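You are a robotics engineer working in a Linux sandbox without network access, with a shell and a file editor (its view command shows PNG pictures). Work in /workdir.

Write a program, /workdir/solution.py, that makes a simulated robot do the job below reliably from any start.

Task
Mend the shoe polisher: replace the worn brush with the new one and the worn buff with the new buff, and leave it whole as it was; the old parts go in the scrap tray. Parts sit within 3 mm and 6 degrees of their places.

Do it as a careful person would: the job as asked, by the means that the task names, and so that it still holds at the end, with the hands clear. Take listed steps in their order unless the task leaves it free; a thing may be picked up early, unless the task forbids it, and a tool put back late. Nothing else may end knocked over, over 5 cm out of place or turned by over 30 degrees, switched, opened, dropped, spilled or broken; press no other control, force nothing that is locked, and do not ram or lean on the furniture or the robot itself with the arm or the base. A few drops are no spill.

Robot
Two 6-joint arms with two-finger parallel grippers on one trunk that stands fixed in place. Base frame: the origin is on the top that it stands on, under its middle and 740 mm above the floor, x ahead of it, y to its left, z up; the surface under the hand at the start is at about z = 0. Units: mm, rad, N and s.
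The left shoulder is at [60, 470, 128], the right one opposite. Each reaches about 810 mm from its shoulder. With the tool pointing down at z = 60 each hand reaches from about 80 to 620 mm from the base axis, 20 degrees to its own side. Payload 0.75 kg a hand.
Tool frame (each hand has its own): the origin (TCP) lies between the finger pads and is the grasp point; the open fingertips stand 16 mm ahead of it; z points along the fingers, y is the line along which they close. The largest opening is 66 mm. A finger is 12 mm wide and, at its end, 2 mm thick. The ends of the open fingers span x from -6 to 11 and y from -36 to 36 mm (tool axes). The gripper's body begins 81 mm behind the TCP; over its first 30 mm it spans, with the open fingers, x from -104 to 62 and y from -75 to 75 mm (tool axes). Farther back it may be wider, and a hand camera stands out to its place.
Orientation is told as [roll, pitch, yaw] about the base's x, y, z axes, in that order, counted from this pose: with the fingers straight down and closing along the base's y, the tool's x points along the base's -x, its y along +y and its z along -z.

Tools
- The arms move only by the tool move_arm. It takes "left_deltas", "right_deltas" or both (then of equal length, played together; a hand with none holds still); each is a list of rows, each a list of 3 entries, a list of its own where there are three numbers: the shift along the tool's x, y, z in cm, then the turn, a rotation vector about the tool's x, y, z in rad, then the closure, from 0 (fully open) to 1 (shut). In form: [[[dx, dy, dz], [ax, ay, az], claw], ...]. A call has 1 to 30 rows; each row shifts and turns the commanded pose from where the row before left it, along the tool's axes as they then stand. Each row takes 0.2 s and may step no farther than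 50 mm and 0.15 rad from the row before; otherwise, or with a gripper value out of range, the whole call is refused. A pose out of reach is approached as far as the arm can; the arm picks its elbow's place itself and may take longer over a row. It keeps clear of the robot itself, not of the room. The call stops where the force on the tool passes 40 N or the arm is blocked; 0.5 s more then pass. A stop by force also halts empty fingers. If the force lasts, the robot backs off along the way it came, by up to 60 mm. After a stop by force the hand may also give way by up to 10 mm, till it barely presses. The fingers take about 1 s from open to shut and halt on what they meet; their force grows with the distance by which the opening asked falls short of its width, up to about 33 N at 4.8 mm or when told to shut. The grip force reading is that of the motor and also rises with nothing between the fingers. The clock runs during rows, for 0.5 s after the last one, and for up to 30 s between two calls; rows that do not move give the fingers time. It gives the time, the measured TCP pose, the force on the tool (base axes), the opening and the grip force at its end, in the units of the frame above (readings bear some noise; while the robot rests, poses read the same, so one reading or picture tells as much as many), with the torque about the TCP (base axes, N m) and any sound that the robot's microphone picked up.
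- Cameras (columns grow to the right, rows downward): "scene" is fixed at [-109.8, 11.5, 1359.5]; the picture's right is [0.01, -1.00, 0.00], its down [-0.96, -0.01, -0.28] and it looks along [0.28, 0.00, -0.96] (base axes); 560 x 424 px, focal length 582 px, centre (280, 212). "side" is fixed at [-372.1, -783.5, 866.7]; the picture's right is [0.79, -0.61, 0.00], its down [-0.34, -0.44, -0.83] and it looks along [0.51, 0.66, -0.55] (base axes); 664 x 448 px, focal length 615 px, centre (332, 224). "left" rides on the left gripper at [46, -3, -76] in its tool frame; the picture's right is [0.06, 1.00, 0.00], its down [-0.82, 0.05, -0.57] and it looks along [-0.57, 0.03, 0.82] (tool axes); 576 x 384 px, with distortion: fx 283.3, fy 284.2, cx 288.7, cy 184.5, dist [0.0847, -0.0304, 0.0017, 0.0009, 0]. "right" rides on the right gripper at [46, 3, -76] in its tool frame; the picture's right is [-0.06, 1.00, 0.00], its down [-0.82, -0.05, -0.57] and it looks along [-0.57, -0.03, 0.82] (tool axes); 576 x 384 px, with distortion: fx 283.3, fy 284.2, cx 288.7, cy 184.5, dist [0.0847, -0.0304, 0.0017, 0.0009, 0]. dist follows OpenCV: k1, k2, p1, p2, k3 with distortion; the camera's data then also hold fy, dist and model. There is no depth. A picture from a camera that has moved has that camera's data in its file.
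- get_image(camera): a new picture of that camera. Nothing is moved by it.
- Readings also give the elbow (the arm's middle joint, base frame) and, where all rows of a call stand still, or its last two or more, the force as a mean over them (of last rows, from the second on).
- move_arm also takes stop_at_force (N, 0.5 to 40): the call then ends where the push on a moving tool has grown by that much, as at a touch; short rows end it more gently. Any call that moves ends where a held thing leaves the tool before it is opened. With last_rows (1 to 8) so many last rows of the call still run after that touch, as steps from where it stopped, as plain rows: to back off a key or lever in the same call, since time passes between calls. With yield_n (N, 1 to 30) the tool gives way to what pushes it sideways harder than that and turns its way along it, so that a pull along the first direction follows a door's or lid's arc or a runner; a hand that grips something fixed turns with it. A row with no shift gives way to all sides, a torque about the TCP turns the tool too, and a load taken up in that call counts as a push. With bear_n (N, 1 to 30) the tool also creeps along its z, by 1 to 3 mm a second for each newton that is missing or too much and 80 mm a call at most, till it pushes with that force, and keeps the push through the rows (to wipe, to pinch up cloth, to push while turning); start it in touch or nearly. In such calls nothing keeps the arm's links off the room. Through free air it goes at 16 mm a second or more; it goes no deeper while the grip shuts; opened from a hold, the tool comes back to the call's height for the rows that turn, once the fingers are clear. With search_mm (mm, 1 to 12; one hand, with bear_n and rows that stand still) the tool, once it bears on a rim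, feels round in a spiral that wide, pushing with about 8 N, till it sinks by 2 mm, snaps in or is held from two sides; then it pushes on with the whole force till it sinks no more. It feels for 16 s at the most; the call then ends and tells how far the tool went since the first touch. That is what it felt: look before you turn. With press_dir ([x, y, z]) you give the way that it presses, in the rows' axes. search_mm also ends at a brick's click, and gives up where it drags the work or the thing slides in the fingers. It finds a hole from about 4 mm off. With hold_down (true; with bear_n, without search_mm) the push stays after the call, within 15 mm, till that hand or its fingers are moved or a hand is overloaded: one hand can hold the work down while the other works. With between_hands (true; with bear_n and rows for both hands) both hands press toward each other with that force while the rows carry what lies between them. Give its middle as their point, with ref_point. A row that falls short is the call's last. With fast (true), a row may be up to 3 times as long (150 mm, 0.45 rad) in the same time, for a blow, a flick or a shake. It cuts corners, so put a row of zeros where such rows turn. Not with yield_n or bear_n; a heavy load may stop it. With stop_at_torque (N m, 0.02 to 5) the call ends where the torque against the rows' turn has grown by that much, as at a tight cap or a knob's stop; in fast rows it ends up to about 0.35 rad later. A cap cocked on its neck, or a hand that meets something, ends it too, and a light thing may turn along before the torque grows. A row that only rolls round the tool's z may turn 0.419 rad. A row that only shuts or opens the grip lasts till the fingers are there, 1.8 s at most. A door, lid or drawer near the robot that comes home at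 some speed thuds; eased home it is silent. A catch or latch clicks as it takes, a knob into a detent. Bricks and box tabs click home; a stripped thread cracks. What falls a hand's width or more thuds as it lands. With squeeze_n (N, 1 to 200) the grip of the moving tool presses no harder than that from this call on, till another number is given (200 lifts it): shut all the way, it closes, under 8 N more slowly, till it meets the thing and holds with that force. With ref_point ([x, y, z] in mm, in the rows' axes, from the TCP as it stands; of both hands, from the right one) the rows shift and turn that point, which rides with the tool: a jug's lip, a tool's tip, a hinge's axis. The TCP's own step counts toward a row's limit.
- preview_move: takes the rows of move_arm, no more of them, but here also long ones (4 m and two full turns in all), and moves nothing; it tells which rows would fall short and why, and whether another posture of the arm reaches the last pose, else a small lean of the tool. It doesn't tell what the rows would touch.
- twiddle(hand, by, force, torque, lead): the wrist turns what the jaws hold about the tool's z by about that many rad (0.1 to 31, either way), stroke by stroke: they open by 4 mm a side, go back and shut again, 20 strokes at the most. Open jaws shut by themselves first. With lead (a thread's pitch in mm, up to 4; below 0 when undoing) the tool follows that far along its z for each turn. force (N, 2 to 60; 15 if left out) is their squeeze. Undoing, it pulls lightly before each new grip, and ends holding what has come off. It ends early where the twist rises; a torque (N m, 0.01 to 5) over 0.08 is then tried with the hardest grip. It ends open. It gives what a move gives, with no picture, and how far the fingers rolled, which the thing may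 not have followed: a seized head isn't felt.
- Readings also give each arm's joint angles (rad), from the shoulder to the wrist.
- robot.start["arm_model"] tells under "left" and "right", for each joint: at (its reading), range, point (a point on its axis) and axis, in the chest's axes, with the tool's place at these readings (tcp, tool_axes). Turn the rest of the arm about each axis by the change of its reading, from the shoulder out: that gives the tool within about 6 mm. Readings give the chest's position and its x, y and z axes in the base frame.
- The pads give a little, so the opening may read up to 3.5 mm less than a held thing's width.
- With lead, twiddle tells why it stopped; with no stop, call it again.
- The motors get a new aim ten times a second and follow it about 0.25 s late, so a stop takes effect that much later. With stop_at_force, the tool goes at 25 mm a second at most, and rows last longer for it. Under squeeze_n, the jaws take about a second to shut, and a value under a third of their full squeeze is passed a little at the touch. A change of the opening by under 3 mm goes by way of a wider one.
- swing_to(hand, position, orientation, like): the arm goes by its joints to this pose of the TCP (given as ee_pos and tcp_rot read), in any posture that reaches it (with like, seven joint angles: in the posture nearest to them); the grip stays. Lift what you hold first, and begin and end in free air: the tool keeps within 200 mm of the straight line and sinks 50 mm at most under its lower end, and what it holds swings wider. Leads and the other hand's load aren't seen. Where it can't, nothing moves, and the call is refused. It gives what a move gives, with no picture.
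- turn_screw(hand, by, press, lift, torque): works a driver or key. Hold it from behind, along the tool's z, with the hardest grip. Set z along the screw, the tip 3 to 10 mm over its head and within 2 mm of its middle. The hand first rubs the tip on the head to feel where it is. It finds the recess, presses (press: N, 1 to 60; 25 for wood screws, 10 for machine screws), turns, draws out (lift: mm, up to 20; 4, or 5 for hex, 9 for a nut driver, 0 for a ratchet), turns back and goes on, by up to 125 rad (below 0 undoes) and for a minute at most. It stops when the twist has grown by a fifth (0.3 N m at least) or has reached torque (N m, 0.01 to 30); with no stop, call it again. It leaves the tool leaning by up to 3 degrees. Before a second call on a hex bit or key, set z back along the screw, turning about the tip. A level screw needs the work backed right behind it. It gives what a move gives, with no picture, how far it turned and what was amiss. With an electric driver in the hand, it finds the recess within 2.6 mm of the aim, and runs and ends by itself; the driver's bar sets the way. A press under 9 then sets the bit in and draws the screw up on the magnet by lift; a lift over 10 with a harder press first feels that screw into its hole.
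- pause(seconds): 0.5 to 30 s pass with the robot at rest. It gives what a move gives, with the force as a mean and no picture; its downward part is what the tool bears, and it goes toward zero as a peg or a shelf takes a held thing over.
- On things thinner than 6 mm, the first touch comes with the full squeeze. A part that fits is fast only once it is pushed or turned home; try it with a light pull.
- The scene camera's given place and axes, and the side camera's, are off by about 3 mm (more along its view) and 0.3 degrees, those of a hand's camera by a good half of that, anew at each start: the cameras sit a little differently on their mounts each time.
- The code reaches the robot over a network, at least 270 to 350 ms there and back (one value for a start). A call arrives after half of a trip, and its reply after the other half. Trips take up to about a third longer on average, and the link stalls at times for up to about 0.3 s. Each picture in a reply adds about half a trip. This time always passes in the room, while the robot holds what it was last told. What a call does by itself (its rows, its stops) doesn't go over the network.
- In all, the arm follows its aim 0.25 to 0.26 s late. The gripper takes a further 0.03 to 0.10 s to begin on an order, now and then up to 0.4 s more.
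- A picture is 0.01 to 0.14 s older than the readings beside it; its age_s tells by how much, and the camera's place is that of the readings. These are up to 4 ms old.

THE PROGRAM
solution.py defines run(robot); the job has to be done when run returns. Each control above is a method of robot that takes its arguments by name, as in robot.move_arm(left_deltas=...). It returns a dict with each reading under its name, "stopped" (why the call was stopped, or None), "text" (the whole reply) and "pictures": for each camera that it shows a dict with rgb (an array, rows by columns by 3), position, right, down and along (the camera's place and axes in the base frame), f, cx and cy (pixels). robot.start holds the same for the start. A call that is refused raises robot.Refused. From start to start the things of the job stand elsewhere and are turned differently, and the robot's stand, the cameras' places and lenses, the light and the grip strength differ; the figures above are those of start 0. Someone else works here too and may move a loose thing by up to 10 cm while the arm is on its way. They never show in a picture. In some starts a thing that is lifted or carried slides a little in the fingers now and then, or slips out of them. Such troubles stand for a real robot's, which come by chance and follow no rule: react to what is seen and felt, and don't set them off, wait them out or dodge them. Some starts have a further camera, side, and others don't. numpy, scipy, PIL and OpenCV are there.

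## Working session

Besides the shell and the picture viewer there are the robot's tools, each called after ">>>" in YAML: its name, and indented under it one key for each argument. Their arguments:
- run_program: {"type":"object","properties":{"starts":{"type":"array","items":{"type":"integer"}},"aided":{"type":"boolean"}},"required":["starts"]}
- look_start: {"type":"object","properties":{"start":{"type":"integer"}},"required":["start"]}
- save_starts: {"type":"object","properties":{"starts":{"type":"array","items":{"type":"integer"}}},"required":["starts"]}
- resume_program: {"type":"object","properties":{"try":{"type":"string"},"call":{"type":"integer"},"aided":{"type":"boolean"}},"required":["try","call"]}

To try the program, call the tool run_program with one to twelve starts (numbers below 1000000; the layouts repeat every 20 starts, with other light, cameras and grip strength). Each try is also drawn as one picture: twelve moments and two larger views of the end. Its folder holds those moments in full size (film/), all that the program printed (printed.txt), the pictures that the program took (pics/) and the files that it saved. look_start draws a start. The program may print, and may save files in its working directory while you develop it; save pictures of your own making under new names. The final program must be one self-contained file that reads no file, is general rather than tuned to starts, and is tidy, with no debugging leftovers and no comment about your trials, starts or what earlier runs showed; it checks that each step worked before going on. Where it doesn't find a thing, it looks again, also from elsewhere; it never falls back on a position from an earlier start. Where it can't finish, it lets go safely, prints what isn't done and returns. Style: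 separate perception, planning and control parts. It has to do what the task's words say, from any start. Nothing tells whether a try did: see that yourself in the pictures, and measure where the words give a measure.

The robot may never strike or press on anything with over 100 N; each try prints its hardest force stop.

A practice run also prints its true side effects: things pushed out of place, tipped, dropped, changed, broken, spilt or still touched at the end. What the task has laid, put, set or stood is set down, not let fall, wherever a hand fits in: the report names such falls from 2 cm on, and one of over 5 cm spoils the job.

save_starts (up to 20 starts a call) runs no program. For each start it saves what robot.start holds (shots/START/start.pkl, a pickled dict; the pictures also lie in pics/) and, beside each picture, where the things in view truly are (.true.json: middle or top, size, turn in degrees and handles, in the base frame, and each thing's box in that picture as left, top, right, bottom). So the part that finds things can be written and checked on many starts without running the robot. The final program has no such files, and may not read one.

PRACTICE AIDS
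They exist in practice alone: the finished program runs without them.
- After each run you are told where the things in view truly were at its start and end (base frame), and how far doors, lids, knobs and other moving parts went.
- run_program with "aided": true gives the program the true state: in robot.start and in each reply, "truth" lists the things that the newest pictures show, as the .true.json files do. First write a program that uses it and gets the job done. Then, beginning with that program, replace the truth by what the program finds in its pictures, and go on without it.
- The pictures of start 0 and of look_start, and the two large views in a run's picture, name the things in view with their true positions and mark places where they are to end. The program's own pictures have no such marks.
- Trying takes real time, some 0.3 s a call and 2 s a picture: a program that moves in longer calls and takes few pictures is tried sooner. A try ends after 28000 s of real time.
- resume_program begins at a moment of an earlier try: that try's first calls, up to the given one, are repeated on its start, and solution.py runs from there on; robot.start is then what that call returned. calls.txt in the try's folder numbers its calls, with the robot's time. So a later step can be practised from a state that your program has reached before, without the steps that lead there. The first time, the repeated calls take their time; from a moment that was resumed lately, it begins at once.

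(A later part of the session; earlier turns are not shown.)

```bash
cd /workdir; cat src/g_things.py; cat dev/s3.py dev/fault.py
```

```text
# =============================================================================
# Perception: the things of the job
# =============================================================================
AXIS_HEIGHT = 95.0
SHOULDER, PIN_TIP = 152.6, 166.3
"""Places on the shaft are told as distances from the polisher's middle."""
CRADLED_HEIGHT, HUB_RADIUS = 62.5, 22.0
TRAY_HALF = np.array([15.0, 67.5, 145.0])
TRAY_FLOOR = 4.0


class Kind:
    """A kind of part; its z axis points outward on the shaft, and seat is the place of its middle."""

    def __init__(self, radius, half, seat, width, body):
        self.radius, self.half, self.seat, self.width, self.body = radius, half, seat, width, body
        self.skin = np.vstack([circle(radius, 0)] + [drum_corners(r, -half, half) for r in np.arange(radius, 0, -16)])

    def short_of(self, place):
        """How far the part is from its seat when its inner face is at this place on the shaft."""
        return place + self.half - self.seat

    def depth_below(self, pose):
        """How far the part reaches below its middle at this pose."""
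        rise = abs(pose.axis[2])
        return self.half * rise + self.radius * np.sqrt(max(1 - rise ** 2, 0))


def mirrored(corners):
    return [(-z, radius) for z, radius in corners[::-1]] + corners


CAP = Kind(14.0, 12.0, 164.3, 28.0, Turned(
    [(-12, 0), (-12, 13.9), (10.7, 13.9), (12, 12.7), (12, 0)], red=True))
SPACER = Kind(21.0, 7.0, 144.8, 42.0, Turned(
    mirrored([(7, 21), (7, 0)]), rings=mirrored([(7, 21), (7, 7.7)])))
WHEEL = Kind(54.0, 18.0, 119.0, 35.0, Turned(
    mirrored([(18, 53), (18, 0)]), rings=mirrored([(18, HUB_RADIUS), (18, 7.5)]), fuzzy=[(-19, 19)]))
MOTOR = [(52, 49.9), (66, 43.5), (75, 29.4), (75, 12), (95, 12), (95, 24), (100.7, 24)]
BARE_POLISHER = Turned(
    mirrored(MOTOR + [(100.7, 5.9), (SHOULDER, 5.9), (SHOULDER, 3.9), (PIN_TIP, 3.9), (PIN_TIP, 0)]),
    rings=mirrored([(50.3, 50.2)]))
WHOLE_POLISHER = Turned(
    mirrored(MOTOR + [(100.7, 54), (137, 54), (137, 21), (152, 21), (152, 13.9), (174.7, 13.9),
                      (176, 12.7), (176, 0)]),
    rings=mirrored([(50.3, 50.2)]), fuzzy=[(-138, -100), (100, 138)])


class Part:
    """A loose part and where it was last seen or left."""

    def __init__(self, name, kind, pose, figure=None):
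        self.name, self.kind, self.pose, self.figure = name, kind, pose, figure
        self.cradle, self.lost = None, False


class End:
    """One end of the shaft with its parts; the frame's z points outward from the polisher's middle."""

    def __init__(self, name, pose, new):
        self.name, self.pose, self.new = name, pose, new
        self.worn = Part("worn " + name, WHEEL, pose.along(WHEEL.seat))
        self.spacer = Part(name + " spacer", SPACER, pose.along(SPACER.seat))
        self.cap = Part(name + " cap", CAP, pose.along(CAP.seat))

    def place_of(self, pose):
        return self.pose.local(pose.p)[2]

    def carries(self, part):
        """Whether the part is on the shaft."""
        x, y, place = self.pose.local(part.pose.p)
        return np.hypot(x, y) < 6 and 0 < place - part.kind.half < PIN_TIP


def find_polisher(views, guess):
    """The polisher's exact pose, its z axis pointing to the robot's left."""
    fit = locate(views, WHOLE_POLISHER, [guess.moved(UP * dz) for dz in (-3, 0, 3)], 20,
                 [4, 8, 8, 0.03, 0.01, 0.01], UP)
    axis = fit.pose.axis * np.sign(fit.pose.axis[1])
    return Fit(Pose(fit.pose.p, frame(axis)), fit.score, fit.length)


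def rim_lightness(views, wheel):
    """How light the top of a wheel's rim looks beside the table; bristles are lighter than a worn buff."""
    angles = np.linspace(-0.6, 0.6, 15)
    rim = wheel.apply([[52 * np.cos(a), 52 * np.sin(a), z] for a in angles for z in range(-10, 11, 4)])
    shares = []
    for view in views:
        shown = view.shows(rim)
        if shown.mean() > 0.7 and view.coloured("table").sum() > 2000:
            light = view.sample(view.tones, view.project(rim[shown])[None])[0, :, 0]
            shares.append(np.percentile(light, 85) / np.median(view.tones[..., 0][view.coloured("table")]))
    return float(np.median(shares)) if shares else 0.0


def find_on_shaft(views, end, part, screens):
    """A part that sits somewhere on the shaft."""
    places = np.arange(part.kind.seat - 2, PIN_TIP + part.kind.half, 3.0)
    guesses = [end.pose.along(place) for place in places]
    fits = [refine(views, part.kind.body, guess, guess, [0.7, 0.7, 4, 0.02, 0.02, 0.01], screens)
            for guess in guesses]
    return max(fits, key=lambda fit: fit.score)


def find_in_hand(view, kind, expected, screens=()):
    """A held part, which may have slid along the finger pads or tipped between them.

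    The y axis of the expected pose of a cap or spacer is the line along which the fingers close.
    """
    if kind is WHEEL:
        return locate([view], kind.body, [expected], 25, [15, 15, 0.5, 0.02, 0.02, 0.01],
                      expected.axis, screens, expected)
    guesses = [expected.moved(view.pose.axis * depth) for depth in (0, -4, 4, -8, 8)]
    slid = locate([view], kind.body, guesses, 10, [3, 0.8, 3, 0.02, 0.02, 0.01], None, screens, expected)
    guesses = [guess.spun([0, tip, 0]) for guess in guesses for tip in (-0.17, 0.17, -0.35, 0.35)]
    tipped = locate([view], kind.body, guesses, 10, [6, 0.8, 6, 0.02, 0.2, 0.01], None, screens, expected)
    return tipped if tipped.score > slid.score + 0.05 else slid


def resting_poses(kind, point, floor):
    """The ways in which a part can rest with its middle over the point."""
    place = np.array([point[0], point[1], floor])
    standing = Pose(place + UP * kind.half, np.eye(3))
    yaws = np.arange(8) * np.pi / 8
    return [standing] + [Pose(place + UP * kind.radius, frame(heading(yaw))) for yaw in yaws]


def on_face(pose):
    """Whether a part at this pose rests on a face, and not on its rim."""
    return abs(pose.axis[2]) > 0.7


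def settled(kind, pose):
    """The pose in which a part that was let go on the table comes to rest."""
    axis = UP * np.sign(pose.axis[2]) if on_face(pose) else level(pose.axis)
    ground = Pose(pose.p * [1, 1, 0], frame(axis))
    return ground.moved(UP * kind.depth_below(ground))


def resting_slack(pose):
    """How a resting part may move without leaving its support."""
    return [8, 8, 0.8, 0.02, 0.02, 0.01] if on_face(pose) else [0.8, 8, 8, 0.3, 0.02, 0.01]


def facing(view, pose):
    """The cosine between a part's axis and the direction from it to the camera."""
    return float(unit(view.pose.p - pose.p) @ pose.axis)


def closed_end_out(view, cap):
    """A cap's pose with its axis pointing to the closed end; the open end shows a dark bore."""
    near = cap if facing(view, cap) > 0 else cap.flipped()
    circles = near.apply([circle(1.5, CAP.half), circle(9, CAP.half)])
    if facing(view, near) < 0.25 or not view.shows(circles[0]).all():
        return cap
    middle, ring = np.median(view.sample(view.tones, view.project(circles))[..., 0], axis=1)
    return near.flipped() if middle < 0.65 * ring else near


def find_resting(views, kind, guesses, reach, screens):
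    """A part that rests within reach of one of the guesses."""
    best = Fit(guesses[0], 0.0, 0.0)
    for standing in (True, False):
        alike = [guess for guess in guesses if on_face(guess) == standing]
        if alike:
            fit = locate(views, kind.body, alike, reach, resting_slack(alike[0]), UP, screens)
            best = max(best, fit, key=lambda entry: entry.score)
    if kind is CAP:
        best.pose = closed_end_out(views[-1], best.pose)
    return best


def find_strays(view, kind, floor, screens):
    """The fits of a cap or spacer anywhere in the picture, the best first; floor gives the height of the ground."""
    edges = cv2.blur(view.edge_maps().max(0), (9, 9)) * (view.covered == 0)
    starts = []
    for v, u in itertools.product(range(24, view.height, 48), range(24, view.width, 48)):
        place = view.at_height([[u, v]], kind.half)[0]
        size = view.pixel_size(place)
        if on_bench(place) and size < 1.6 and edges[v - 24:v + 24, u - 24:u + 24].max() > 0.2:
            starts += sweep(view, kind.body, resting_poses(kind, place, floor(place)), 30 * size, UP, screens, 2)
    fits = [refine([view], kind.body, start, start, resting_slack(start), screens) for start in starts]
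    return sorted(fits, key=lambda fit: -fit.score)


def find_wheels(views, screens):
    """The fits of wheels at any tilt, the best first; the last view must show their wooden hubs."""
    view, fits, seen = views[-1], [], []
    warmth = np.clip(view.rgb[..., 0] - 0.7 * view.rgb[..., 2], 0, 255) * (view.covered == 0)
    for patch in cv2.MSER_create(3, 100, 15000).detectRegions(cv2.GaussianBlur(warmth, (0, 0), 1).astype(np.uint8))[0]:
        hull = cv2.convexHull(patch)[:, 0]
        if len(hull) < 10:
            continue
        middle, sizes, _ = cv2.fitEllipse(hull)
        shape = np.array([*middle, *sizes])
        oval = abs(cv2.contourArea(hull) / (np.pi / 4 * sizes[0] * sizes[1] + 1) - 1) < 0.06
        if not oval or len(patch) < 0.75 * cv2.contourArea(hull) or any(np.abs(shape - other).max() < 3 for other in seen):
            continue
        seen.append(shape)
        for hub in disc_poses(view, hull, HUB_RADIUS):
            start = hub.along(-WHEEL.half)
            if on_bench(start.p) and -25 < start.p[2] - WHEEL.depth_below(start) < 70:
                fits.append(refine(views, WHEEL.body, start, start, [15, 15, 15, 0.15, 0.15, 0.01], screens))
    return sorted(fits, key=lambda fit: -fit.score)


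def figure_of(view, wheel):
    """The figure of the new wheel whose colour this wheel has, or None if it is a worn one."""
    face = wheel.apply(np.vstack([circle(radius, WHEEL.half, 24) for radius in (30, 37, 44)]))
    pixels = view.project(face[view.shows(face)]).round().astype(int)
    for colour, figure in WHEEL_FIGURES.items():
        if view.coloured(colour)[pixels[:, 1], pixels[:, 0]].sum() > 0.4 * len(pixels):
            return figure
    return None


FAULTS = FAULT_LIST
class Faulty:
    """Opens the fingers once while the chosen part is carried."""
    def __init__(s, robot): s.robot = robot; s.start = robot.start; s.Refused = robot.Refused; s.arm = None; s.gone = 0.0; s.step = ''
    def __getattr__(s, n): return getattr(s.robot, n)
    def move_arm(s, **kw):
        arm = s.arm; key = arm and arm.side + '_deltas'
        if arm and s.fault and key in kw and arm.held is not None and arm.held is s.part and s.step == s.fault[2] and 'stop_at_force' not in kw:
            rows = kw[key]
            for k, row in enumerate(rows):
                s.gone += np.linalg.norm(row[0]) * 10
                if s.gone > s.fault[3]:
                    s.fault = None; w = 1 - min(arm.held.kind.width + 14, 66) / 66
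                    s.robot.move_arm(**{key: rows[:k] + [[r[0], r[1], w] for r in rows[k:k + 2]]})
                    s.robot.pause(seconds=1.0)
                    r = dict(s.robot.move_arm(**{key: [[[0, 0, 0], [0, 0, 0], 1.0]]})); r['stopped'] = "injected, row's line"
                    say('INJECTED', _f(arm.held.pose), 'w', r[arm.side + '_grip_width']); s.robot.pause(seconds=2.0)
                    for t in s.robot.get_image(camera='scene').get('truth') or []:
                        if 'centre' in t and s.word in t['name']: say('   truth', t['name'], t['centre'], 'yaw', t['yaw'], 'tilt', t.get('tilt'))
                    return r
        return s.robot.move_arm(**kw)
def scenario(robot):
    f = Faulty(robot); job = Job(f); job.take_stock()
    n = int(round(abs(sum(robot.start['left_ee_pos']) + sum(robot.start['right_ee_pos'])) * 10))
    f.fault = FAULTS[n]; say('FAULT', f.fault)
    end = job.ends[f.fault[0]]; rep = Repair(job, end); f.arm = rep.arm; f.part = getattr(end, f.fault[1])
    f.word = {'cap': 'cap', 'spacer': 'spacer'}.get(f.fault[1], f.part.name)
    old = rep.persist
    def persist(step, part): f.step = step.__name__; return old(step, part)
    rep.persist = persist
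    try: rep.do(); print('DONE')
    except (Failure, Mishap) as e: print('FAILED', e)
    job.stand_clear()
_run = scenario
# fault.py "{start: (end, part, step, mm)}" : dev build that drops a part once
import sys,pickle,os
D={}
for k,v in eval(sys.argv[1]).items():
    s=pickle.load(open(f'/workdir/shots/{k}/start.pkl','rb')); D[int(round(abs(sum(s['left_ee_pos'])+sum(s['right_ee_pos']))*10))]=v
assert len(D)==len(eval(sys.argv[1]))
open('/tmp/scen.py','w').write('\nFAULT_LIST = %r\n'%D+open('/workdir/dev/s3.py').read()); os.system('bash /workdir/dev/build.sh dev /tmp/scen.py')
```

```bash
cd /workdir; sed -n 40,125p runs/024_start6/trace.txt | cut -c1-220
```

```text
#75 scrap worn buff
      #81 r lim 15 F [-0.9, 0.0, 1.6] w 55.0 
      #82 r lim 15 F [-1.0, 0.5, 1.9] w 55.0 
    closed #83 worn buff w 33.5 miss [ 0.3 -0.3  0.2] q [ 1.   0.2  1.7 -0.   1.3  1. ]
      #84 r lim 30 F [2.3, 3.3, 0.2] w 33.5 
      #85 r lim None F [-3.0, 0.0, -0.1] w 48.5 ['heard: thud']
INJECTED P[ 282.4 -214.9   95.5] a[   1. -100.    0.] w 0.0
   truth worn buff [438.0, -36.0, 34.0] yaw -82.0 tilt 14
!! #89 Trying again: the worn buff slipped out of the fingers.
#89 scrap worn buff
#90 seek worn buff
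    strays(w) #92 fit 0.79 L205 P[436.9 -34.2  33.6] a[  1. -24.  97.] fit 0.79 L205 P[436.7 -34.5  33.9] a[  2. -24.  97.] fit 0.74 L205 P[449.3 -28.3  46.6] a[-76. -62.  19.] fit 0.74 L205 P[449.4 -28.   46.3] a[-76. -
    strays(w) #94 fit 0.80 L465 P[436.3 -35.   34.3] a[  2. -24.  97.] fit 0.80 L465 P[436.3 -34.9  34.2] a[  2. -24.  97.] fit 0.56 L475 P[448.9 -29.8  42.4] a[-75. -53.  40.] fit 0.56 L475 P[449.  -29.7  42.3] a[-75. -
    confirm True P[436.9 -34.2  33.6] a[  1. -24.  97.]
    rest #96 fit 0.78 L357 P[436.7 -34.3  34. ] a[  2. -24.  97.] d[ 0.5  0.5 -0.4] 0.1deg
      #98 r lim 6 F [-0.5, -1.3, 1.8] w 55.0 
      #99 r lim 6 F [0.5, 0.5, 3.1] w 55.0 
    closed #101 worn buff w 50.8 miss [ 0.3 -0.4  0.4] q [0.7 0.7 1.2 0.2 1.2 0.7]
!! #104 Trying again: the worn buff slipped out of the fingers.
#104 scrap worn buff
#105 seek worn buff
    strays(w) #108
    strays(w) #110 fit 0.77 L109 P[450.  -60.4  35. ] a[-25.  -1.  97.] fit 0.76 L109 P[452.9 -47.1  60.2] a[-42. -77. -48.] fit 0.68 L105 P[471.5 -34.4  19.5] a[-28.  -7.  96.] fit 0.68 L105 P[474.6 -21.7  43.6] a[-45. 
    strays(w) #112 fit 0.78 L373 P[448.8 -61.   35. ] a[-24.   0.  97.] fit 0.77 L373 P[448.8 -61.   35. ] a[-24.   0.  97.] fit 0.58 L404 P[453.7 -48.2  41.4] a[-49. -75.  45.] fit 0.58 L404 P[453.7 -48.2  41.3] a[-49. 
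    confirm True P[450.  -60.4  35. ] a[-25.  -1.  97.]
    rest #114 fit 0.79 L367 P[448.9 -60.9  34.2] a[-24.  -0.  97.] d[-0.1  0.  -0.9] 0.1deg
      #116 r lim 6 F [-0.4, 1.1, -0.3] w 55.0 
      #117 r lim 6 F [-1.1, 0.5, 6.6] w 54.8 
!! #123 Trying again: the fingers did not get hold of the worn buff.
#123 scrap worn buff
    rest #126 fit 0.77 L330 P[454.1 -59.5  34.1] a[-25.  -0.  97.] d[ 5.   1.5 -1.3] 0.5deg
      #129 r lim 6 F [-1.4, -0.1, 1.4] w 55.0 
      #130 r lim 6 F [-3.8, -3.4, 1.6] w 55.0 
    closed #134 worn buff w 51.2 miss [0.2 0.1 0.3] q [ 0.8  0.7  1.  -0.2  1.3 -0.3]
!! #135 Trying again: there is no free route.
#135 scrap worn buff
      #138 r lim 8 F [-0.6, 1.3, -0.2] w 51.0 ['stopped in row 3 (right hand): FORCE']
      #139 r lim 8 F [0.1, 0.3, 0.1] w 51.0 ['stopped in row 4 (right hand): FORCE']
!! #140 Trying again: something lies under the worn buff.
#140 scrap worn buff
      #143 r lim 8 F [-2.5, 0.6, 1.4] w 51.0 
      #144 r lim 8 F [0.1, -0.9, 4.9] w 51.0 
    set_down P[ 252.2 -355.2   56. ] a[ 50. -86.  11.] gap 0.3 q [-0.3  0.4  2.3  0.8  1.8  2. ]
!! #146 Trying again: the worn buff lay flat and had to be stood up.
!! #146 Not done: laying the worn buff in the tray, because the worn buff could not be handled.
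#146 mount new buff
    figure yellow #152 fit 0.90 L6090 P[ 426.1 -353.    62.5] a[-48.  87.   0.] [1.9 0.3 0. ]
      #155 r lim 15 F [0.9, -1.3, 1.6] w 55.0 
      #156 r lim 15 F [0.1, 0.4, 2.2] w 55.0 
    closed #159 new buff w 33.5 miss [ 0.5 -0.7  0.5] q [ 0.3  0.1  1.8 -0.   1.2 -0.2]
    hand #162 fit 0.63 L138 P[ 284.4 -224.7  111.7] a[   1. -100.    1.] d[ 1.3  0.9 -0. ] 0.2deg
      #165 r lim 12 F [-3.1, -2.6, -2.6] w 33.5 
      #166 r lim 12 F [-2.7, -4.0, -2.5] w 33.5 
      #168 r lim 12 F [0.3, 1.0, 4.7] w 33.5 ['stopped in row 6 (right hand): FORCE']
      #169 r lim None F [0.7, 0.3, 1.2] w 33.5 ['the right tool went since the first touch: [0.1, 49.0, 0.3]', 'stopped in row 1 (right hand): it sank and bears again, or is held from two sides']
    pushed True [ 0.5 -0.1  0.3] sag [-0.1 -0.2 -0.9 -6.9  3.1  0.8]
    figure yellow #172 fit 0.84 L6196 P[ 288.9 -143.1   95.2] a[   1. -100.    0.] [4.6 0.8 0. ]
#173 mount buff spacer
    rest #177 fit 0.86 L440 P[  43.7 -174.9    7.8] a[  0.  -0. 100.] d[-0.2 -0.1  0.3] 0.6deg
      #179 r lim 15 F [-0.3, 0.0, 2.2] w 61.5 
      #180 r lim 15 F [0.2, 0.1, 1.1] w 61.5 
    closed #184 buff spacer w 41.0 miss [ 1.   2.3 -0.3] q [ 1.9  0.2  2.2 -0.6  1.  -0.8]
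    hand #187 fit 0.85 L397 P[  45.3 -175.1   32.9] a[ -0.  -0. 100.] d[-0.2  0.6 -0.4] 0.2deg
      #188 r lim 8 F [-0.7, 0.5, 1.3] w 41.0 
      #189 r lim 8 F [0.8, -3.1, 6.5] w 41.0 
    set_down P[  46.2 -175.1    7.3] a[ -1.  -0. 100.] gap 0.1 q [ 2.   0.1  2.4 -0.8  0.8 -1.1]
!! #191 Trying again: the buff spacer is badly held.
#191 mount buff spacer
    rest #194 fit 0.86 L445 P[  46.2 -175.2    7.6] a[  0.   0. 100.] d[-0.  -0.1  0.6] 0.3deg
      #196 r lim 15 F [-0.9, 0.5, 1.4] w 62.0 
      #197 r lim 15 F [-1.3, 0.5, 2.3] w 62.0 
    closed #201 buff spacer w 41.0 miss [0.8 2.6 1.2] q [ 1.9  0.2  2.2 -0.6  1.  -0.8]
    hand #204 fit 0.84 L405 P[  43.7 -253.4   32.5] a[ -1.  -1. 100.] d[ 0.1  1.2 -0.5] 0.3deg
      #205 r lim 8 F [-0.2, 0.2, 1.9] w 41.0 
      #206 r lim 8 F [-1.1, -0.7, 7.7] w 41.0 
    set_down P[  45.2 -253.1    7.1] a[ -1.   0. 100.] gap -0.1 q [ 2.   0.   2.5 -0.5  1.  -0.7]
!! #208 Trying again: the buff spacer is badly held.
#208 mount buff spacer
    rest #211 fit 0.79 L436 P[  45.  -251.5    7.4] a[ -1.  -1. 100.] d[-0.2  1.6  0.4] 0.6deg
      #213 r lim 15 F [0.4, 0.9, 1.4] w 62.0 
      #214 r lim 15 F [0.6, 1.0, 1.6] w 62.0 
    closed #215 buff spacer w 41.2 miss [ 0.3 -0.5  1.7] q [1.4 0.1 2.3 0.3 1.2 0.4]
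    hand #218 fit 0.76 L406 P[  45.  -224.6   32. ] a[ -0.   0. 100.] d[ 0.8  0.9 -0.4] 0.2deg
      #219 r lim 8 F [-0.2, 0.4, 1.4] w 41.0 
      #220 r lim 8 F [-0.1, -0.3, 3.4] w 41.0 
    set_down P[  45.  -226.1    7.1] a[ -0.   0. 100.] gap -0.0 q [1.3 0.2 2.3 0.4 1.1 0.6]
```

View /workdir/runs/024_start6/film.png

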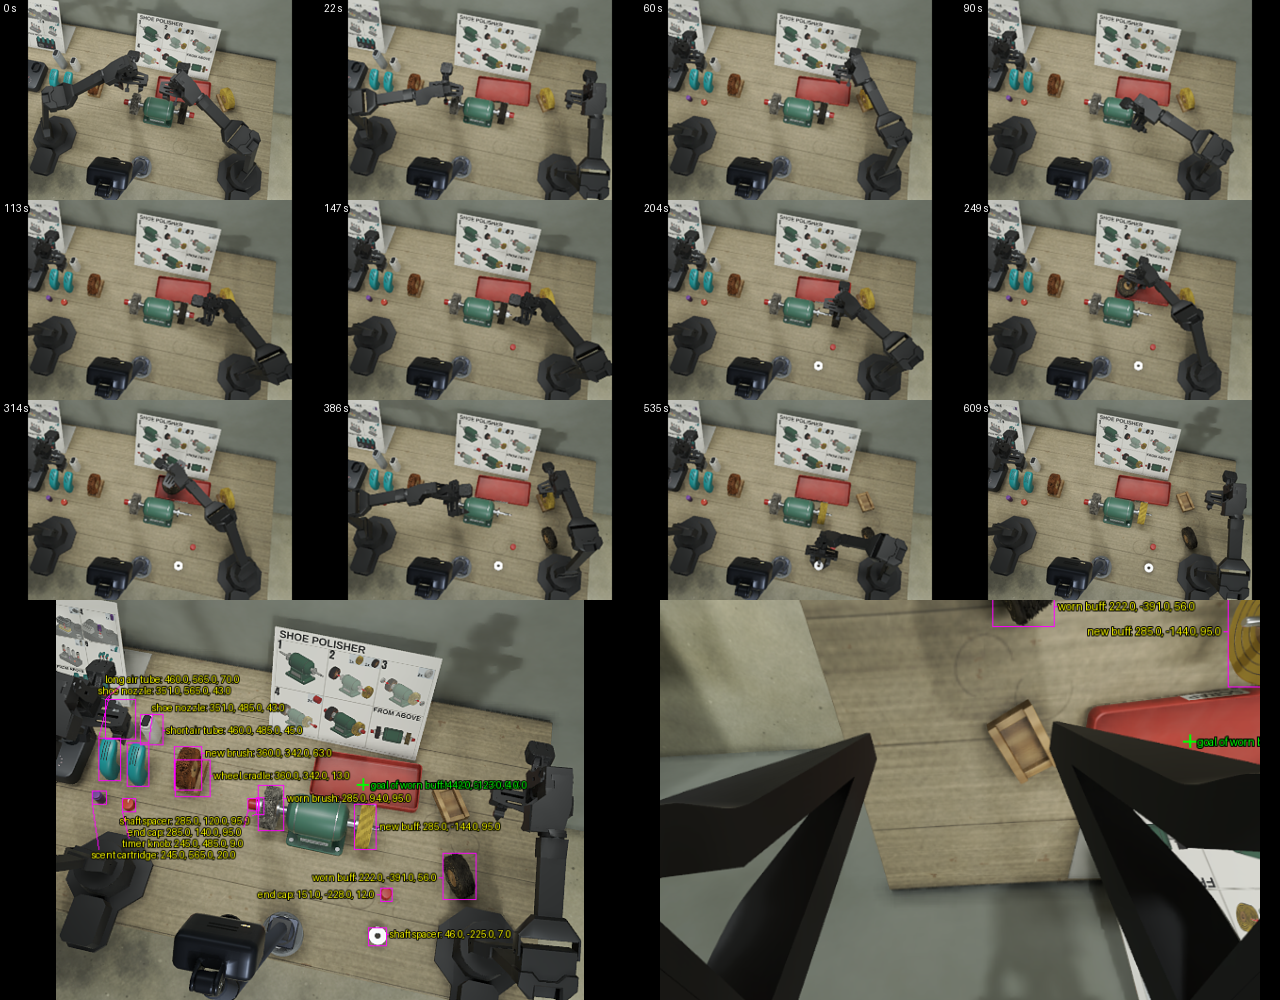

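```bash
cd /workdir; grep -n "INJECT" -A32 runs/024_start9/trace.txt | cut -c1-260; echo; grep -n "INJECT" -A60 runs/024_start0/trace.txt | cut -c1-200
```

```text
52:INJECTED P[383.  214.   90.3] a[48. 88.  0.] w 0.0
53-   truth new brush [308.0, 175.0, 32.0] yaw 94.0 tilt 164
54-!! #114 Trying again: the new brush slipped out of the fingers.
55-#114 mount new brush
56-#116 seek new brush
57-    strays(w) #118
58-    figure brown #118 fit 0.22 L9001 P[315.7 179.4  62.5] a[-13.  99.   0.] [ 3.  27.6  0. ]
59-    strays(w) #120 fit 0.61 L121 P[459.9 -53.   22.8] a[  2.  -2. 100.] fit 0.59 L71 P[468.3 -61.2  46.8] a[-68.  67. -30.] fit 0.00 L0 P[482.2 -75.2   0.8] a[  2.  -2. 100.]
60-    figure brown #120 fit 0.53 L7571 P[309.4 169.1  62.5] a[-58.  81.   0.] [-6.3  9.   0. ]
61-    strays(w) #122
62-    figure brown #122 fit 0.25 L16118 P[276.9 181.9  62.5] a[-95.  30.   0.] [15.6 22.4  0. ]
63-    strays(w) #124
64-    strays(w) #127 fit 0.61 L98 P[460.3 -53.6  22.3] a[  1.  -1. 100.] fit 0.48 L56 P[466.2 -60.8  50.8] a[-47.  68. -56.]
65-    figure brown #127 fit 0.48 L9083 P[287.7 200.5  62.5] a[-54.  84.   0.] [-12.4  -3.1   0. ]
66-    figure brown #127 fit -0.02 L4989 P[352.3 131.3  62.5] a[83. 56.  0.] [-35.5  52.3   0. ]
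67-    strays(w) #129
68-    strays(w) #131
69-    strays(w) #134
70-    figure brown #134 fit 0.08 L11511 P[274.7 214.3  62.5] a[-95.  32.   0.] [27.1 33.5  0. ]
71-    strays(w) #137 fit 0.66 L108 P[471.  -64.9  42.5] a[-66.  72. -21.] fit 0.64 L112 P[470.1 -63.8  43.5] a[-66.  72. -22.] fit 0.63 L206 P[460.6 -53.6  22.6] a[  0.  -0. 100.] fit 0.00 L0 P[464.  -57.3  18.5] a[  1.  -1. 100.]
72-    figure brown #137 fit 0.13 L9457 P[ 471.2 -374.7   62.5] a[-95.  31.   0.] [-30.9  48.4   0. ]
73-    strays(w) #139
74-    figure brown #139 fit 0.08 L10137 P[322.6 169.5  62.5] a[-74.  67.   0.] [-32.6  -2.    0. ]
75-    strays(w) #141
76-    strays(w) #143
77-    strays(w) #146
78-    strays(w) #148
79-    strays(w) #150
80-    strays(w) #152
81-    strays(w) #154
82-    strays(w) #157 fit 0.32 L35 P[467.6 -52.3  50.9] a[-45.  52. -73.] fit 0.00 L0 P[460.  -44.3  19.8] a[ -2.   7. 100.]
83-    figure brown #157 fit 0.42 L10097 P[282.3 205.6  62.5] a[-100.    9.    0.] [  7.3 -18.1   0. ]
84-    strays(w) #162

44:INJECTED P[232.9 217.7  95.4] a[ -1. 100.  -0.] w 0.0
45-   truth worn brush [247.0, 286.0, 26.0] yaw 86.0 tilt 170
46-!! #91 Trying again: the worn brush slipped out of the fingers.
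47-#91 scrap worn brush
48-#92 seek worn brush
49-    strays(w) #94
50-    strays(w) #96 fit 0.68 L282 P[244.  288.   27.4] a[17. -8. 98.] fit 0.68 L282 P[244.  287.9  27.3] a[17. -8. 98.] fit 0.65 L282 P[258.1 283.8  32.7] a[-72.  18.  67.] fit 0.64 L282 P[258.2 283.
51-    strays(w) #98 fit 0.70 L507 P[244.4 287.9  26.3] a[16. -8. 98.] fit 0.70 L507 P[244.4 287.9  26.4] a[16. -8. 98.] fit 0.37 L435 P[257.4 278.   46. ] a[-77.  63.  -0.] fit 0.36 L423 P[261.9 274.
52-    confirm True P[244.  288.   27.4] a[17. -8. 98.]
53-    rest #100 fit 0.69 L375 P[244.7 288.4  26.6] a[16. -8. 98.] d[0.3 0.5 0.3] 0.1deg
54-      #102 l lim 6 F [-0.6, 1.2, 1.3] w 55.1 
55-      #103 l lim 6 F [0.2, -0.2, 2.4] w 55.1 
56-    closed #104 worn brush w 50.8 miss [ 0.3 -0.3 -0.1] q [ 0.7 -0.1  2.3  0.2  1.1  1.9]
57-      #108 l lim 8 F [-1.1, -1.2, -0.6] w 50.8 ['stopped in row 3 (left hand): FORCE']
58-      #109 l lim 8 F [-0.1, 1.0, 1.0] w 50.8 ['stopped in row 3 (left hand): FORCE']
59-!! #110 Trying again: something lies under the worn brush.
60-#110 scrap worn brush
61-      #112 l lim 8 F [-1.3, -0.1, 0.3] w 50.8 
62-      #113 l lim 8 F [0.0, -1.1, 3.0] w 50.8 
63-    set_down P[ 44.3 148.9  55.8] a[-99.   1.  12.] gap -0.0 q [ 2.2  0.5  1.9 -0.9  1.8  1.1]
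64-!! #115 Trying again: the worn brush lay flat and had to be stood up.
65-#115 scrap worn brush
66-#116 seek worn brush
67-    strays(w) #118 fit 0.66 L185 P[ 25.8 167.6  18.9] a[  1.   0. 100.] fit 0.66 L185 P[ 27.  167.7  17.3] a[  0.   0. 100.] fit 0.64 L185 P[ 40.8 169.5  28.2] a[-89. -12.  44.]
68-    strays(w) #120 fit 0.71 L433 P[ 26.1 167.7  18.6] a[  0.   0. 100.] fit 0.71 L433 P[ 26.1 167.7  18.6] a[  0.   0. 100.] fit 0.43 L385 P[ 25.1 154.7  34.8] a[ 9. 98. 20.]
69-    confirm True P[ 25.8 167.6  18.9] a[  1.   0. 100.]
70-    rest #122 fit 0.69 L376 P[ 26.4 167.9  18.6] a[ -0.  -0. 100.] d[0.2 0.3 0. ] 0.3deg
71-      #124 l lim 6 F [0.5, -0.9, 1.7] w 54.8 
72-      #125 l lim 6 F [0.3, -1.4, 1.7] w 54.8 
73-    closed #128 worn brush w 50.8 miss [-0.5  0.2 -0.8] q [ 1.6 -0.1  2.3  0.1  0.9  0.8]
74-      #131 l lim 8 F [0.0, -0.4, 0.2] w 50.8 ['stopped in row 4 (left hand): FORCE']
75-      #132 l lim 8 F [0.5, -1.0, 0.0] w 50.8 ['stopped in row 4 (left hand): FORCE']
76-!! #133 Trying again: something lies under the worn brush.
77-#133 scrap worn brush
78-      #135 l lim 8 F [-0.7, -0.6, 2.1] w 50.8 
79-      #136 l lim 8 F [-1.3, -0.8, -2.2] w 0.0 ['stopped in row 2 (left hand): the held thing left the tool']
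80-!! #136 Trying again: the worn brush slipped out of the fingers.
81-#136 scrap worn brush
82-#137 seek worn brush
83-    strays(w) #140 fit 0.68 L141 P[ 89.  127.9  18.1] a[  2.  -1. 100.] fit 0.67 L140 P[ 93.9 125.2  12.3] a[ -1.   1. 100.] fit 0.66 L141 P[104.2 119.9  33.2] a[-88.  47.  11.]
84-    strays(w) #142 fit 0.73 L387 P[ 89.4 127.7  18.2] a[  0.  -0. 100.] fit 0.72 L387 P[ 89.5 127.6  18.1] a[  0.  -0. 100.]
85-    confirm True P[ 89.  127.9  18.1] a[  2.  -1. 100.]
86-    rest #144 fit 0.72 L381 P[ 89.3 129.   18.1] a[ -0.  -0. 100.] d[-0.1  1.3 -0. ] 0.3deg
87-      #147 l lim 6 F [1.2, -1.2, 1.0] w 55.1 
88-      #148 l lim 6 F [-1.1, -1.1, 1.7] w 55.1 
89-    closed #151 worn brush w 50.8 miss [-0.7  0.3 -1.1] q [ 1.4  0.   2.2  0.1  0.9 -1.7]
90-      #155 l lim 8 F [-0.8, -0.7, -1.3] w 50.8 ['stopped in row 3 (left hand): FORCE']
91-      #156 l lim 8 F [0.3, 0.8, -1.2] w 50.8 ['stopped in row 4 (left hand): FORCE']
92-!! #157 Trying again: something lies under the worn brush.
93-!! #157 FAILED the worn brush could not be handled
94-      #159 l lim 8 F [-0.3, -1.5, -4.4] w 50.8 ['stopped in row 4 (left hand): FORCE']
95-      #160 l lim 8 F [-1.2, -2.2, -1.3] w 50.8 ['stopped in row 6 (left hand): FORCE']
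96-!! #161 The left hand is not yet clear: something lies under the worn brush.
97-      #164 l lim 8 F [2.3, 3.1, 0.7] w 50.8 
98-      #165 l lim 8 F [-1.3, -1.3, 4.6] w 50.8 
99-    set_down P[ 44.3 150.1  55.5] a[-99.   0.  12.] gap -0.3 q [ 2.2  0.5  1.9 -0.9  1.8 -2.2]
100-      #168 l lim None F [-0.8, -0.2, -2.3] w 54.8 ['heard: thud']
101-real 454
```

View /workdir/runs/024_start9/film.png

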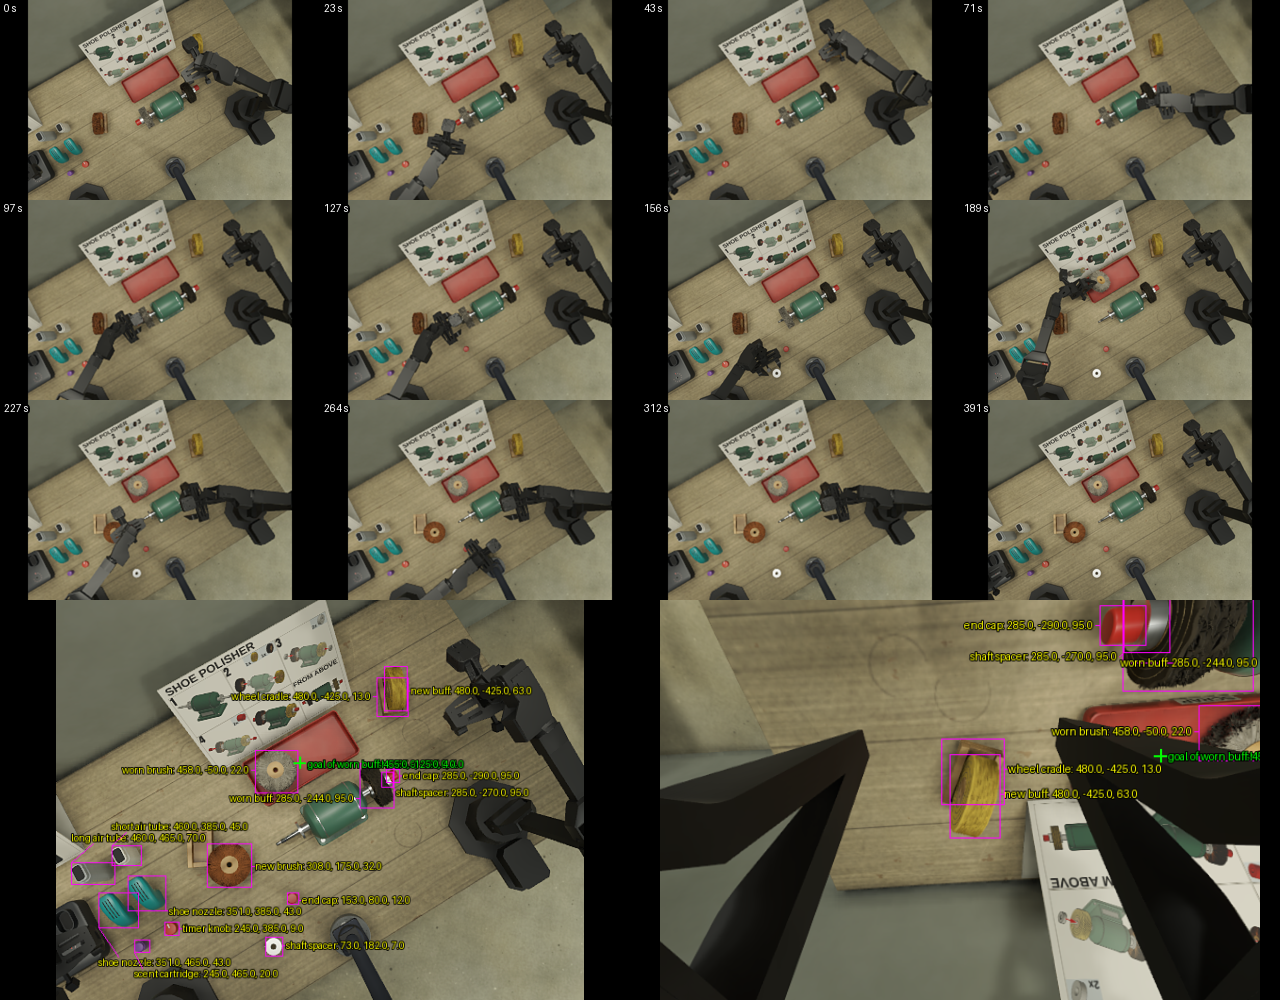

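```bash
cd /workdir; cat dev/t5.py; cat dev/replay.py; cat dev/ed.py; cat dev/build.sh; cat src/b_view.py; ls dev
```

```text
exec(open('/workdir/dev/replay.py').read())
def calibrated(run,calls):
    job,r=replay(run,44); L=r.L; out=[]
    for c in calls:
        n,kw,rep=L[c]
        if n!='get_image' or kw['camera'] not in('left','right'): continue
        last=next(x[2] for x in L[c::-1] if 'left_ee_pos' in x[2]); s=kw['camera']; link=job.hands[s=='right'].arm.linkage
        v=View(rep['pictures'][s],link,np.array(last[s+'_joint angles'])[link.moving],last[s+'_grip_width']); v.call=c; out.append(v)
    return job,out
if __name__=='__main__':
    D={}
    for run,calls in (('023_start3',range(88,104)),('023_start4',range(96,106)),('023_start8',range(94,104)),('023_start6',range(118,123)),('023_start5',range(115,135))):
        D[run]=calibrated(run,calls)[1]
    pickle.dump(D,open('/tmp/hubviews.pkl','wb'))
exec(open('/workdir/dev/vt.py').read())
class Stop(BaseException): pass
class Replay:
    Refused=type('Refused',(Exception,),{})
    def __init__(s,run,upto=None):
        s.L=pickle.load(open(f'/workdir/runs/{run}/log.pkl','rb')); s.start=s.L[0][2]; s.i=0; s.upto=upto or len(s.L)-1
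    def __getattr__(s,n):
        def f(**kw):
            if s.i>=s.upto: raise Stop()
            s.i+=1; m,k,r=s.L[s.i]
            if m!=n: print('diverged at',s.i,m,n); raise Stop()
            return r
        return f
def replay(run,upto=None):
    r=Replay(run,upto); job=Job(r)
    try: job.do()
    except Stop: pass
    except (Failure,Mishap) as e: print('ended',e)
    return job,r
def sub(f,a,b):
    s=open('/workdir/src/'+f).read(); assert s.count(a)==1,(f,a,s.count(a)); open('/workdir/src/'+f,'w').write(s.replace(a,b))
def between(f,a,b,new):
    s=open('/workdir/src/'+f).read(); assert s.count(a)==1,(f,a,s.count(a)); i=s.index(a); j=s.index(b,i+1) if b else len(s)
    open('/workdir/src/'+f,'w').write(s[:i]+new+s[j:])
#!/bin/bash
# build.sh [dev] : concatenate src into solution.py (with the tracing tail if "dev")
cd /workdir; cat src/*.py > solution.py; [ "$1" = dev ] && cat dev/tail.py $2 >> solution.py; python3 -m py_compile solution.py && wc -l solution.py
# =============================================================================
# Perception: pictures
# =============================================================================
FINGER_SECTIONS = [(17, -4, 10, 2), (1, -7, 14.5, 6.5), (-15, -10, 19, 11), (-30, -15, 23.5, 16.5),
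                   (-45, -20, 28, 22), (-60, -22, 30, 24)]
"""A finger's cross-sections: tool z, least and greatest tool x, thickness."""

WOOD = np.array([0.07, -0.24])
COLOURS = {"green": (-1.5, -0.2, -0.2, 0.28), "red": (0.24, 4.0, -0.1, 0.6), "brown": (0.22, 0.9, -0.8, -0.12),
           "yellow": (-0.1, 0.24, -3.0, -0.36), "table": (-0.07, 0.08, -0.12, 0.08)}
"""Ranges of log(red / green) and log(blue / green), counted from those of the table's wood."""


class View:
    """A picture, taken from a Stand or from a Linkage whose fingers hide part of it."""

    def __init__(self, picture, carrier, joints=None, opening=0.0):
        self.rgb = np.asarray(picture["rgb"], np.float32)
        self.height, self.width = self.rgb.shape[:2]
        self.focal = np.array([picture["f"], picture.get("fy", picture["f"])], float)
        self.centre = np.array([picture["cx"], picture["cy"]], float) - 0.5
        self.dist = np.array(picture.get("dist", np.zeros(5)), float)
        self.carrier, self.joints, self.opening = carrier, joints, opening
        if joints is not None:
            self.joints = carrier.solve(camera_reading(picture) * carrier.mount.inverse(), joints)
        self.place()
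        self.covered = np.zeros((self.height, self.width), np.uint8)
        if joints is not None:
            self._cover_fingers()
        red, green, blue = cv2.split(cv2.GaussianBlur(self.rgb, (0, 0), 0.7))
        self.tones = cv2.merge([(red + green + blue) / 3, 1.3 * (red - green), 1.3 * (green - blue)])
        self.redness = np.log((red + 6) * (blue + 6) / (green + 6) ** 2)
        self._edge_maps, self._chroma, self._sums = None, None, {}

    def place(self):
        """Work out the camera's pose from what is now known of its carrier's errors."""
        self.pose = self.carrier.true_camera(self.joints, self.carrier.errors)
        self.tool = None if self.joints is None else self.carrier.true_tool(self.joints)

    def _cover_fingers(self):
        for side in (-1, 1):
            corners = np.array([[x, side * (self.opening / 2 + y), z]
                                for z, x0, x1, thick in FINGER_SECTIONS
                                for x in (x0, x1) for y in (0, thick)])
            seen = self.pose.local(self.tool.apply(corners))
            pixels = seen[:, :2] / np.maximum(seen[:, 2:], 8.0) * self.focal + self.centre
            cv2.fillConvexPoly(self.covered, cv2.convexHull(pixels.astype(np.int32)), 1)
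        self.covered = cv2.dilate(self.covered, np.ones((9, 9), np.uint8))

    def project(self, points):
        seen = self.pose.local(points)
        xy = seen[..., :2] / np.maximum(seen[..., 2:], 1.0)
        x, y = xy[..., 0], xy[..., 1]
        r2 = np.minimum(x * x + y * y, 2.0)
        k1, k2, p1, p2, k3 = self.dist
        gain = 1 + r2 * (k1 + r2 * (k2 + r2 * k3))
        bent = np.stack([x * gain + 2 * p1 * x * y + p2 * (r2 + 2 * x * x),
                         y * gain + p1 * (r2 + 2 * y * y) + 2 * p2 * x * y], -1)
        return bent * self.focal + self.centre

    def slopes(self, pixels):
        """The pixels' places on the plane one unit ahead of the camera."""
        bent = (np.asarray(pixels, float).reshape(-1, 1, 2) - self.centre) / self.focal
        return cv2.undistortPoints(bent, np.eye(3), self.dist)[:, 0]

    def rays(self, pixels):
        """Unit directions in the base frame through these pixels."""
        xy = self.slopes(pixels)
        rays = np.column_stack([xy, np.ones(len(xy))]) @ self.pose.R.T
        return rays / np.linalg.norm(rays, axis=1, keepdims=True)

    def at_height(self, pixels, z):
        """Where the rays through these pixels reach the height z."""
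        rays = self.rays(pixels)
        return self.pose.p + rays * ((z - self.pose.p[2]) / np.minimum(rays[:, 2:], -1e-3))

    def pixel_size(self, point):
        return max(self.pose.local(point)[2], 30.0) / self.focal[0]

    def shows(self, points, margin=3):
        """Which points lie in the picture and not behind a finger."""
        pixels = np.round(self.project(points)).astype(int)
        limit = np.array([self.width, self.height]) - 1
        shown = np.all((pixels >= margin) & (pixels <= limit - margin), -1)
        shown &= self.pose.local(points)[..., 2] > 25
        pixels = np.clip(pixels, 0, limit)
        covered = self.covered[pixels[..., 1], pixels[..., 0]] > 0
        if self.tool is not None:
            covered &= np.abs(self.tool.local(points)[..., 1]) > self.opening / 2 - 3
        return shown & ~covered

    def sample(self, image, pixels, how=cv2.INTER_LINEAR):
        """The image's values at an array of pixel positions."""
        flat = np.asarray(pixels, np.float32).reshape(len(pixels), -1, 2)
        values = cv2.remap(image, flat, None, how, borderMode=cv2.BORDER_REPLICATE)
        return values.reshape(pixels.shape[:-1] + image.shape[2:])

    def coloured(self, colour):
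        """Which pixels have this colour."""
        if self._chroma is None:
            logs = np.log(cv2.GaussianBlur(self.rgb, (0, 0), 0.9) + 6)
            chroma = logs[..., [0, 2]] - logs[..., 1:2]
            wood = np.all(np.abs(chroma - WOOD) < 0.15, -1) & (logs[..., 1] > np.median(logs[..., 1]))
            reference = np.median(chroma[wood], 0) if wood.sum() > 2000 else WOOD
            self._chroma = chroma - reference, logs[..., 1] - np.percentile(logs[..., 1], 80)
        (chroma, light), (r0, r1, b0, b1) = self._chroma, COLOURS[colour]
        inside = (chroma[..., 0] > r0) & (chroma[..., 0] < r1) & (chroma[..., 1] > b0) & (chroma[..., 1] < b1)
        return inside & (self.covered == 0) & (light > (-0.8 if colour == "table" else -2.3))

    def running_sums(self, colour):
        """Along each row, the sum of the evidence for a thing of this colour; bare table counts against."""
        if colour not in self._sums:
            filled = cv2.morphologyEx(self.coloured(colour).astype(np.uint8), cv2.MORPH_CLOSE, np.ones((7, 7)))
            evidence = np.pad(np.where(self.coloured("table"), -0.7, filled), 1)
            self._sums[colour] = (np.cumsum(evidence, 1) - evidence / 2).astype(np.float32)
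        return self._sums[colour]

    def blobs(self, mask, height, least):
        """The places, at this height, of the mask's patches that cover at least so many square mm."""
        mask = cv2.morphologyEx(mask.astype(np.uint8), cv2.MORPH_CLOSE, np.ones((3, 3)))
        _, _, stats, middles = cv2.connectedComponentsWithStats(mask)
        if len(stats) < 2:
            return []
        places = self.at_height(middles[1:], height)
        areas = stats[1:, 4] * (self.pose.local(places)[:, 2] / self.focal[0]) ** 2
        return [places[i] for i in np.argsort(-areas) if areas[i] > least and on_bench(places[i])]

    def edge_maps(self, count=12):
        """For each direction of a normal, how strong an edge there is near each pixel (0 to 1)."""
        if self._edge_maps is None:
            light = cv2.GaussianBlur(self.tones[..., 0], (0, 0), 4) + 20
            gx = cv2.Sobel(self.tones, cv2.CV_32F, 1, 0, scale=1 / 8) / light[..., None]
            gy = cv2.Sobel(self.tones, cv2.CV_32F, 0, 1, scale=1 / 8) / light[..., None]
            xx, xy, yy = (cv2.GaussianBlur((a * b).sum(2), (0, 0), 0.8)
                          for a, b in ((gx, gx), (gx, gy), (gy, gy)))
            maps = []
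            for angle in np.arange(count) * np.pi / count:
                c, s = float(np.cos(angle)), float(np.sin(angle))
                across = c * c * xx + 2 * c * s * xy + s * s * yy
                strength = np.sqrt(np.maximum(across - 4 * (xx + yy - across), 0))
                maps.append(strength / (strength + 0.04))
            self._edge_maps = np.array(maps)
        return self._edge_maps
ba.py
base.py
brief.py
build.sh
cal1.py
ctl.py
d0.py
e1.py
e10.py
e2.py
e3.py
e4.py
e5.py
e6.py
e7.py
e8.py
e9.py
ed.py
em.py
err0.pkl
fault.py
fits.py
mock.py
mockall.sh
mockrand.py
mont.py
moves.py
noroute.py
pred.py
pred2.py
pred3.py
pred4.py
quick.py
replay.py
resid.py
s1.py
s2.py
s3.py
s4.py
sfm.py
sh.py
t1.py
t2.py
t3.py
t4.py
t5.py
t6.py
tail.py
vt.py
```

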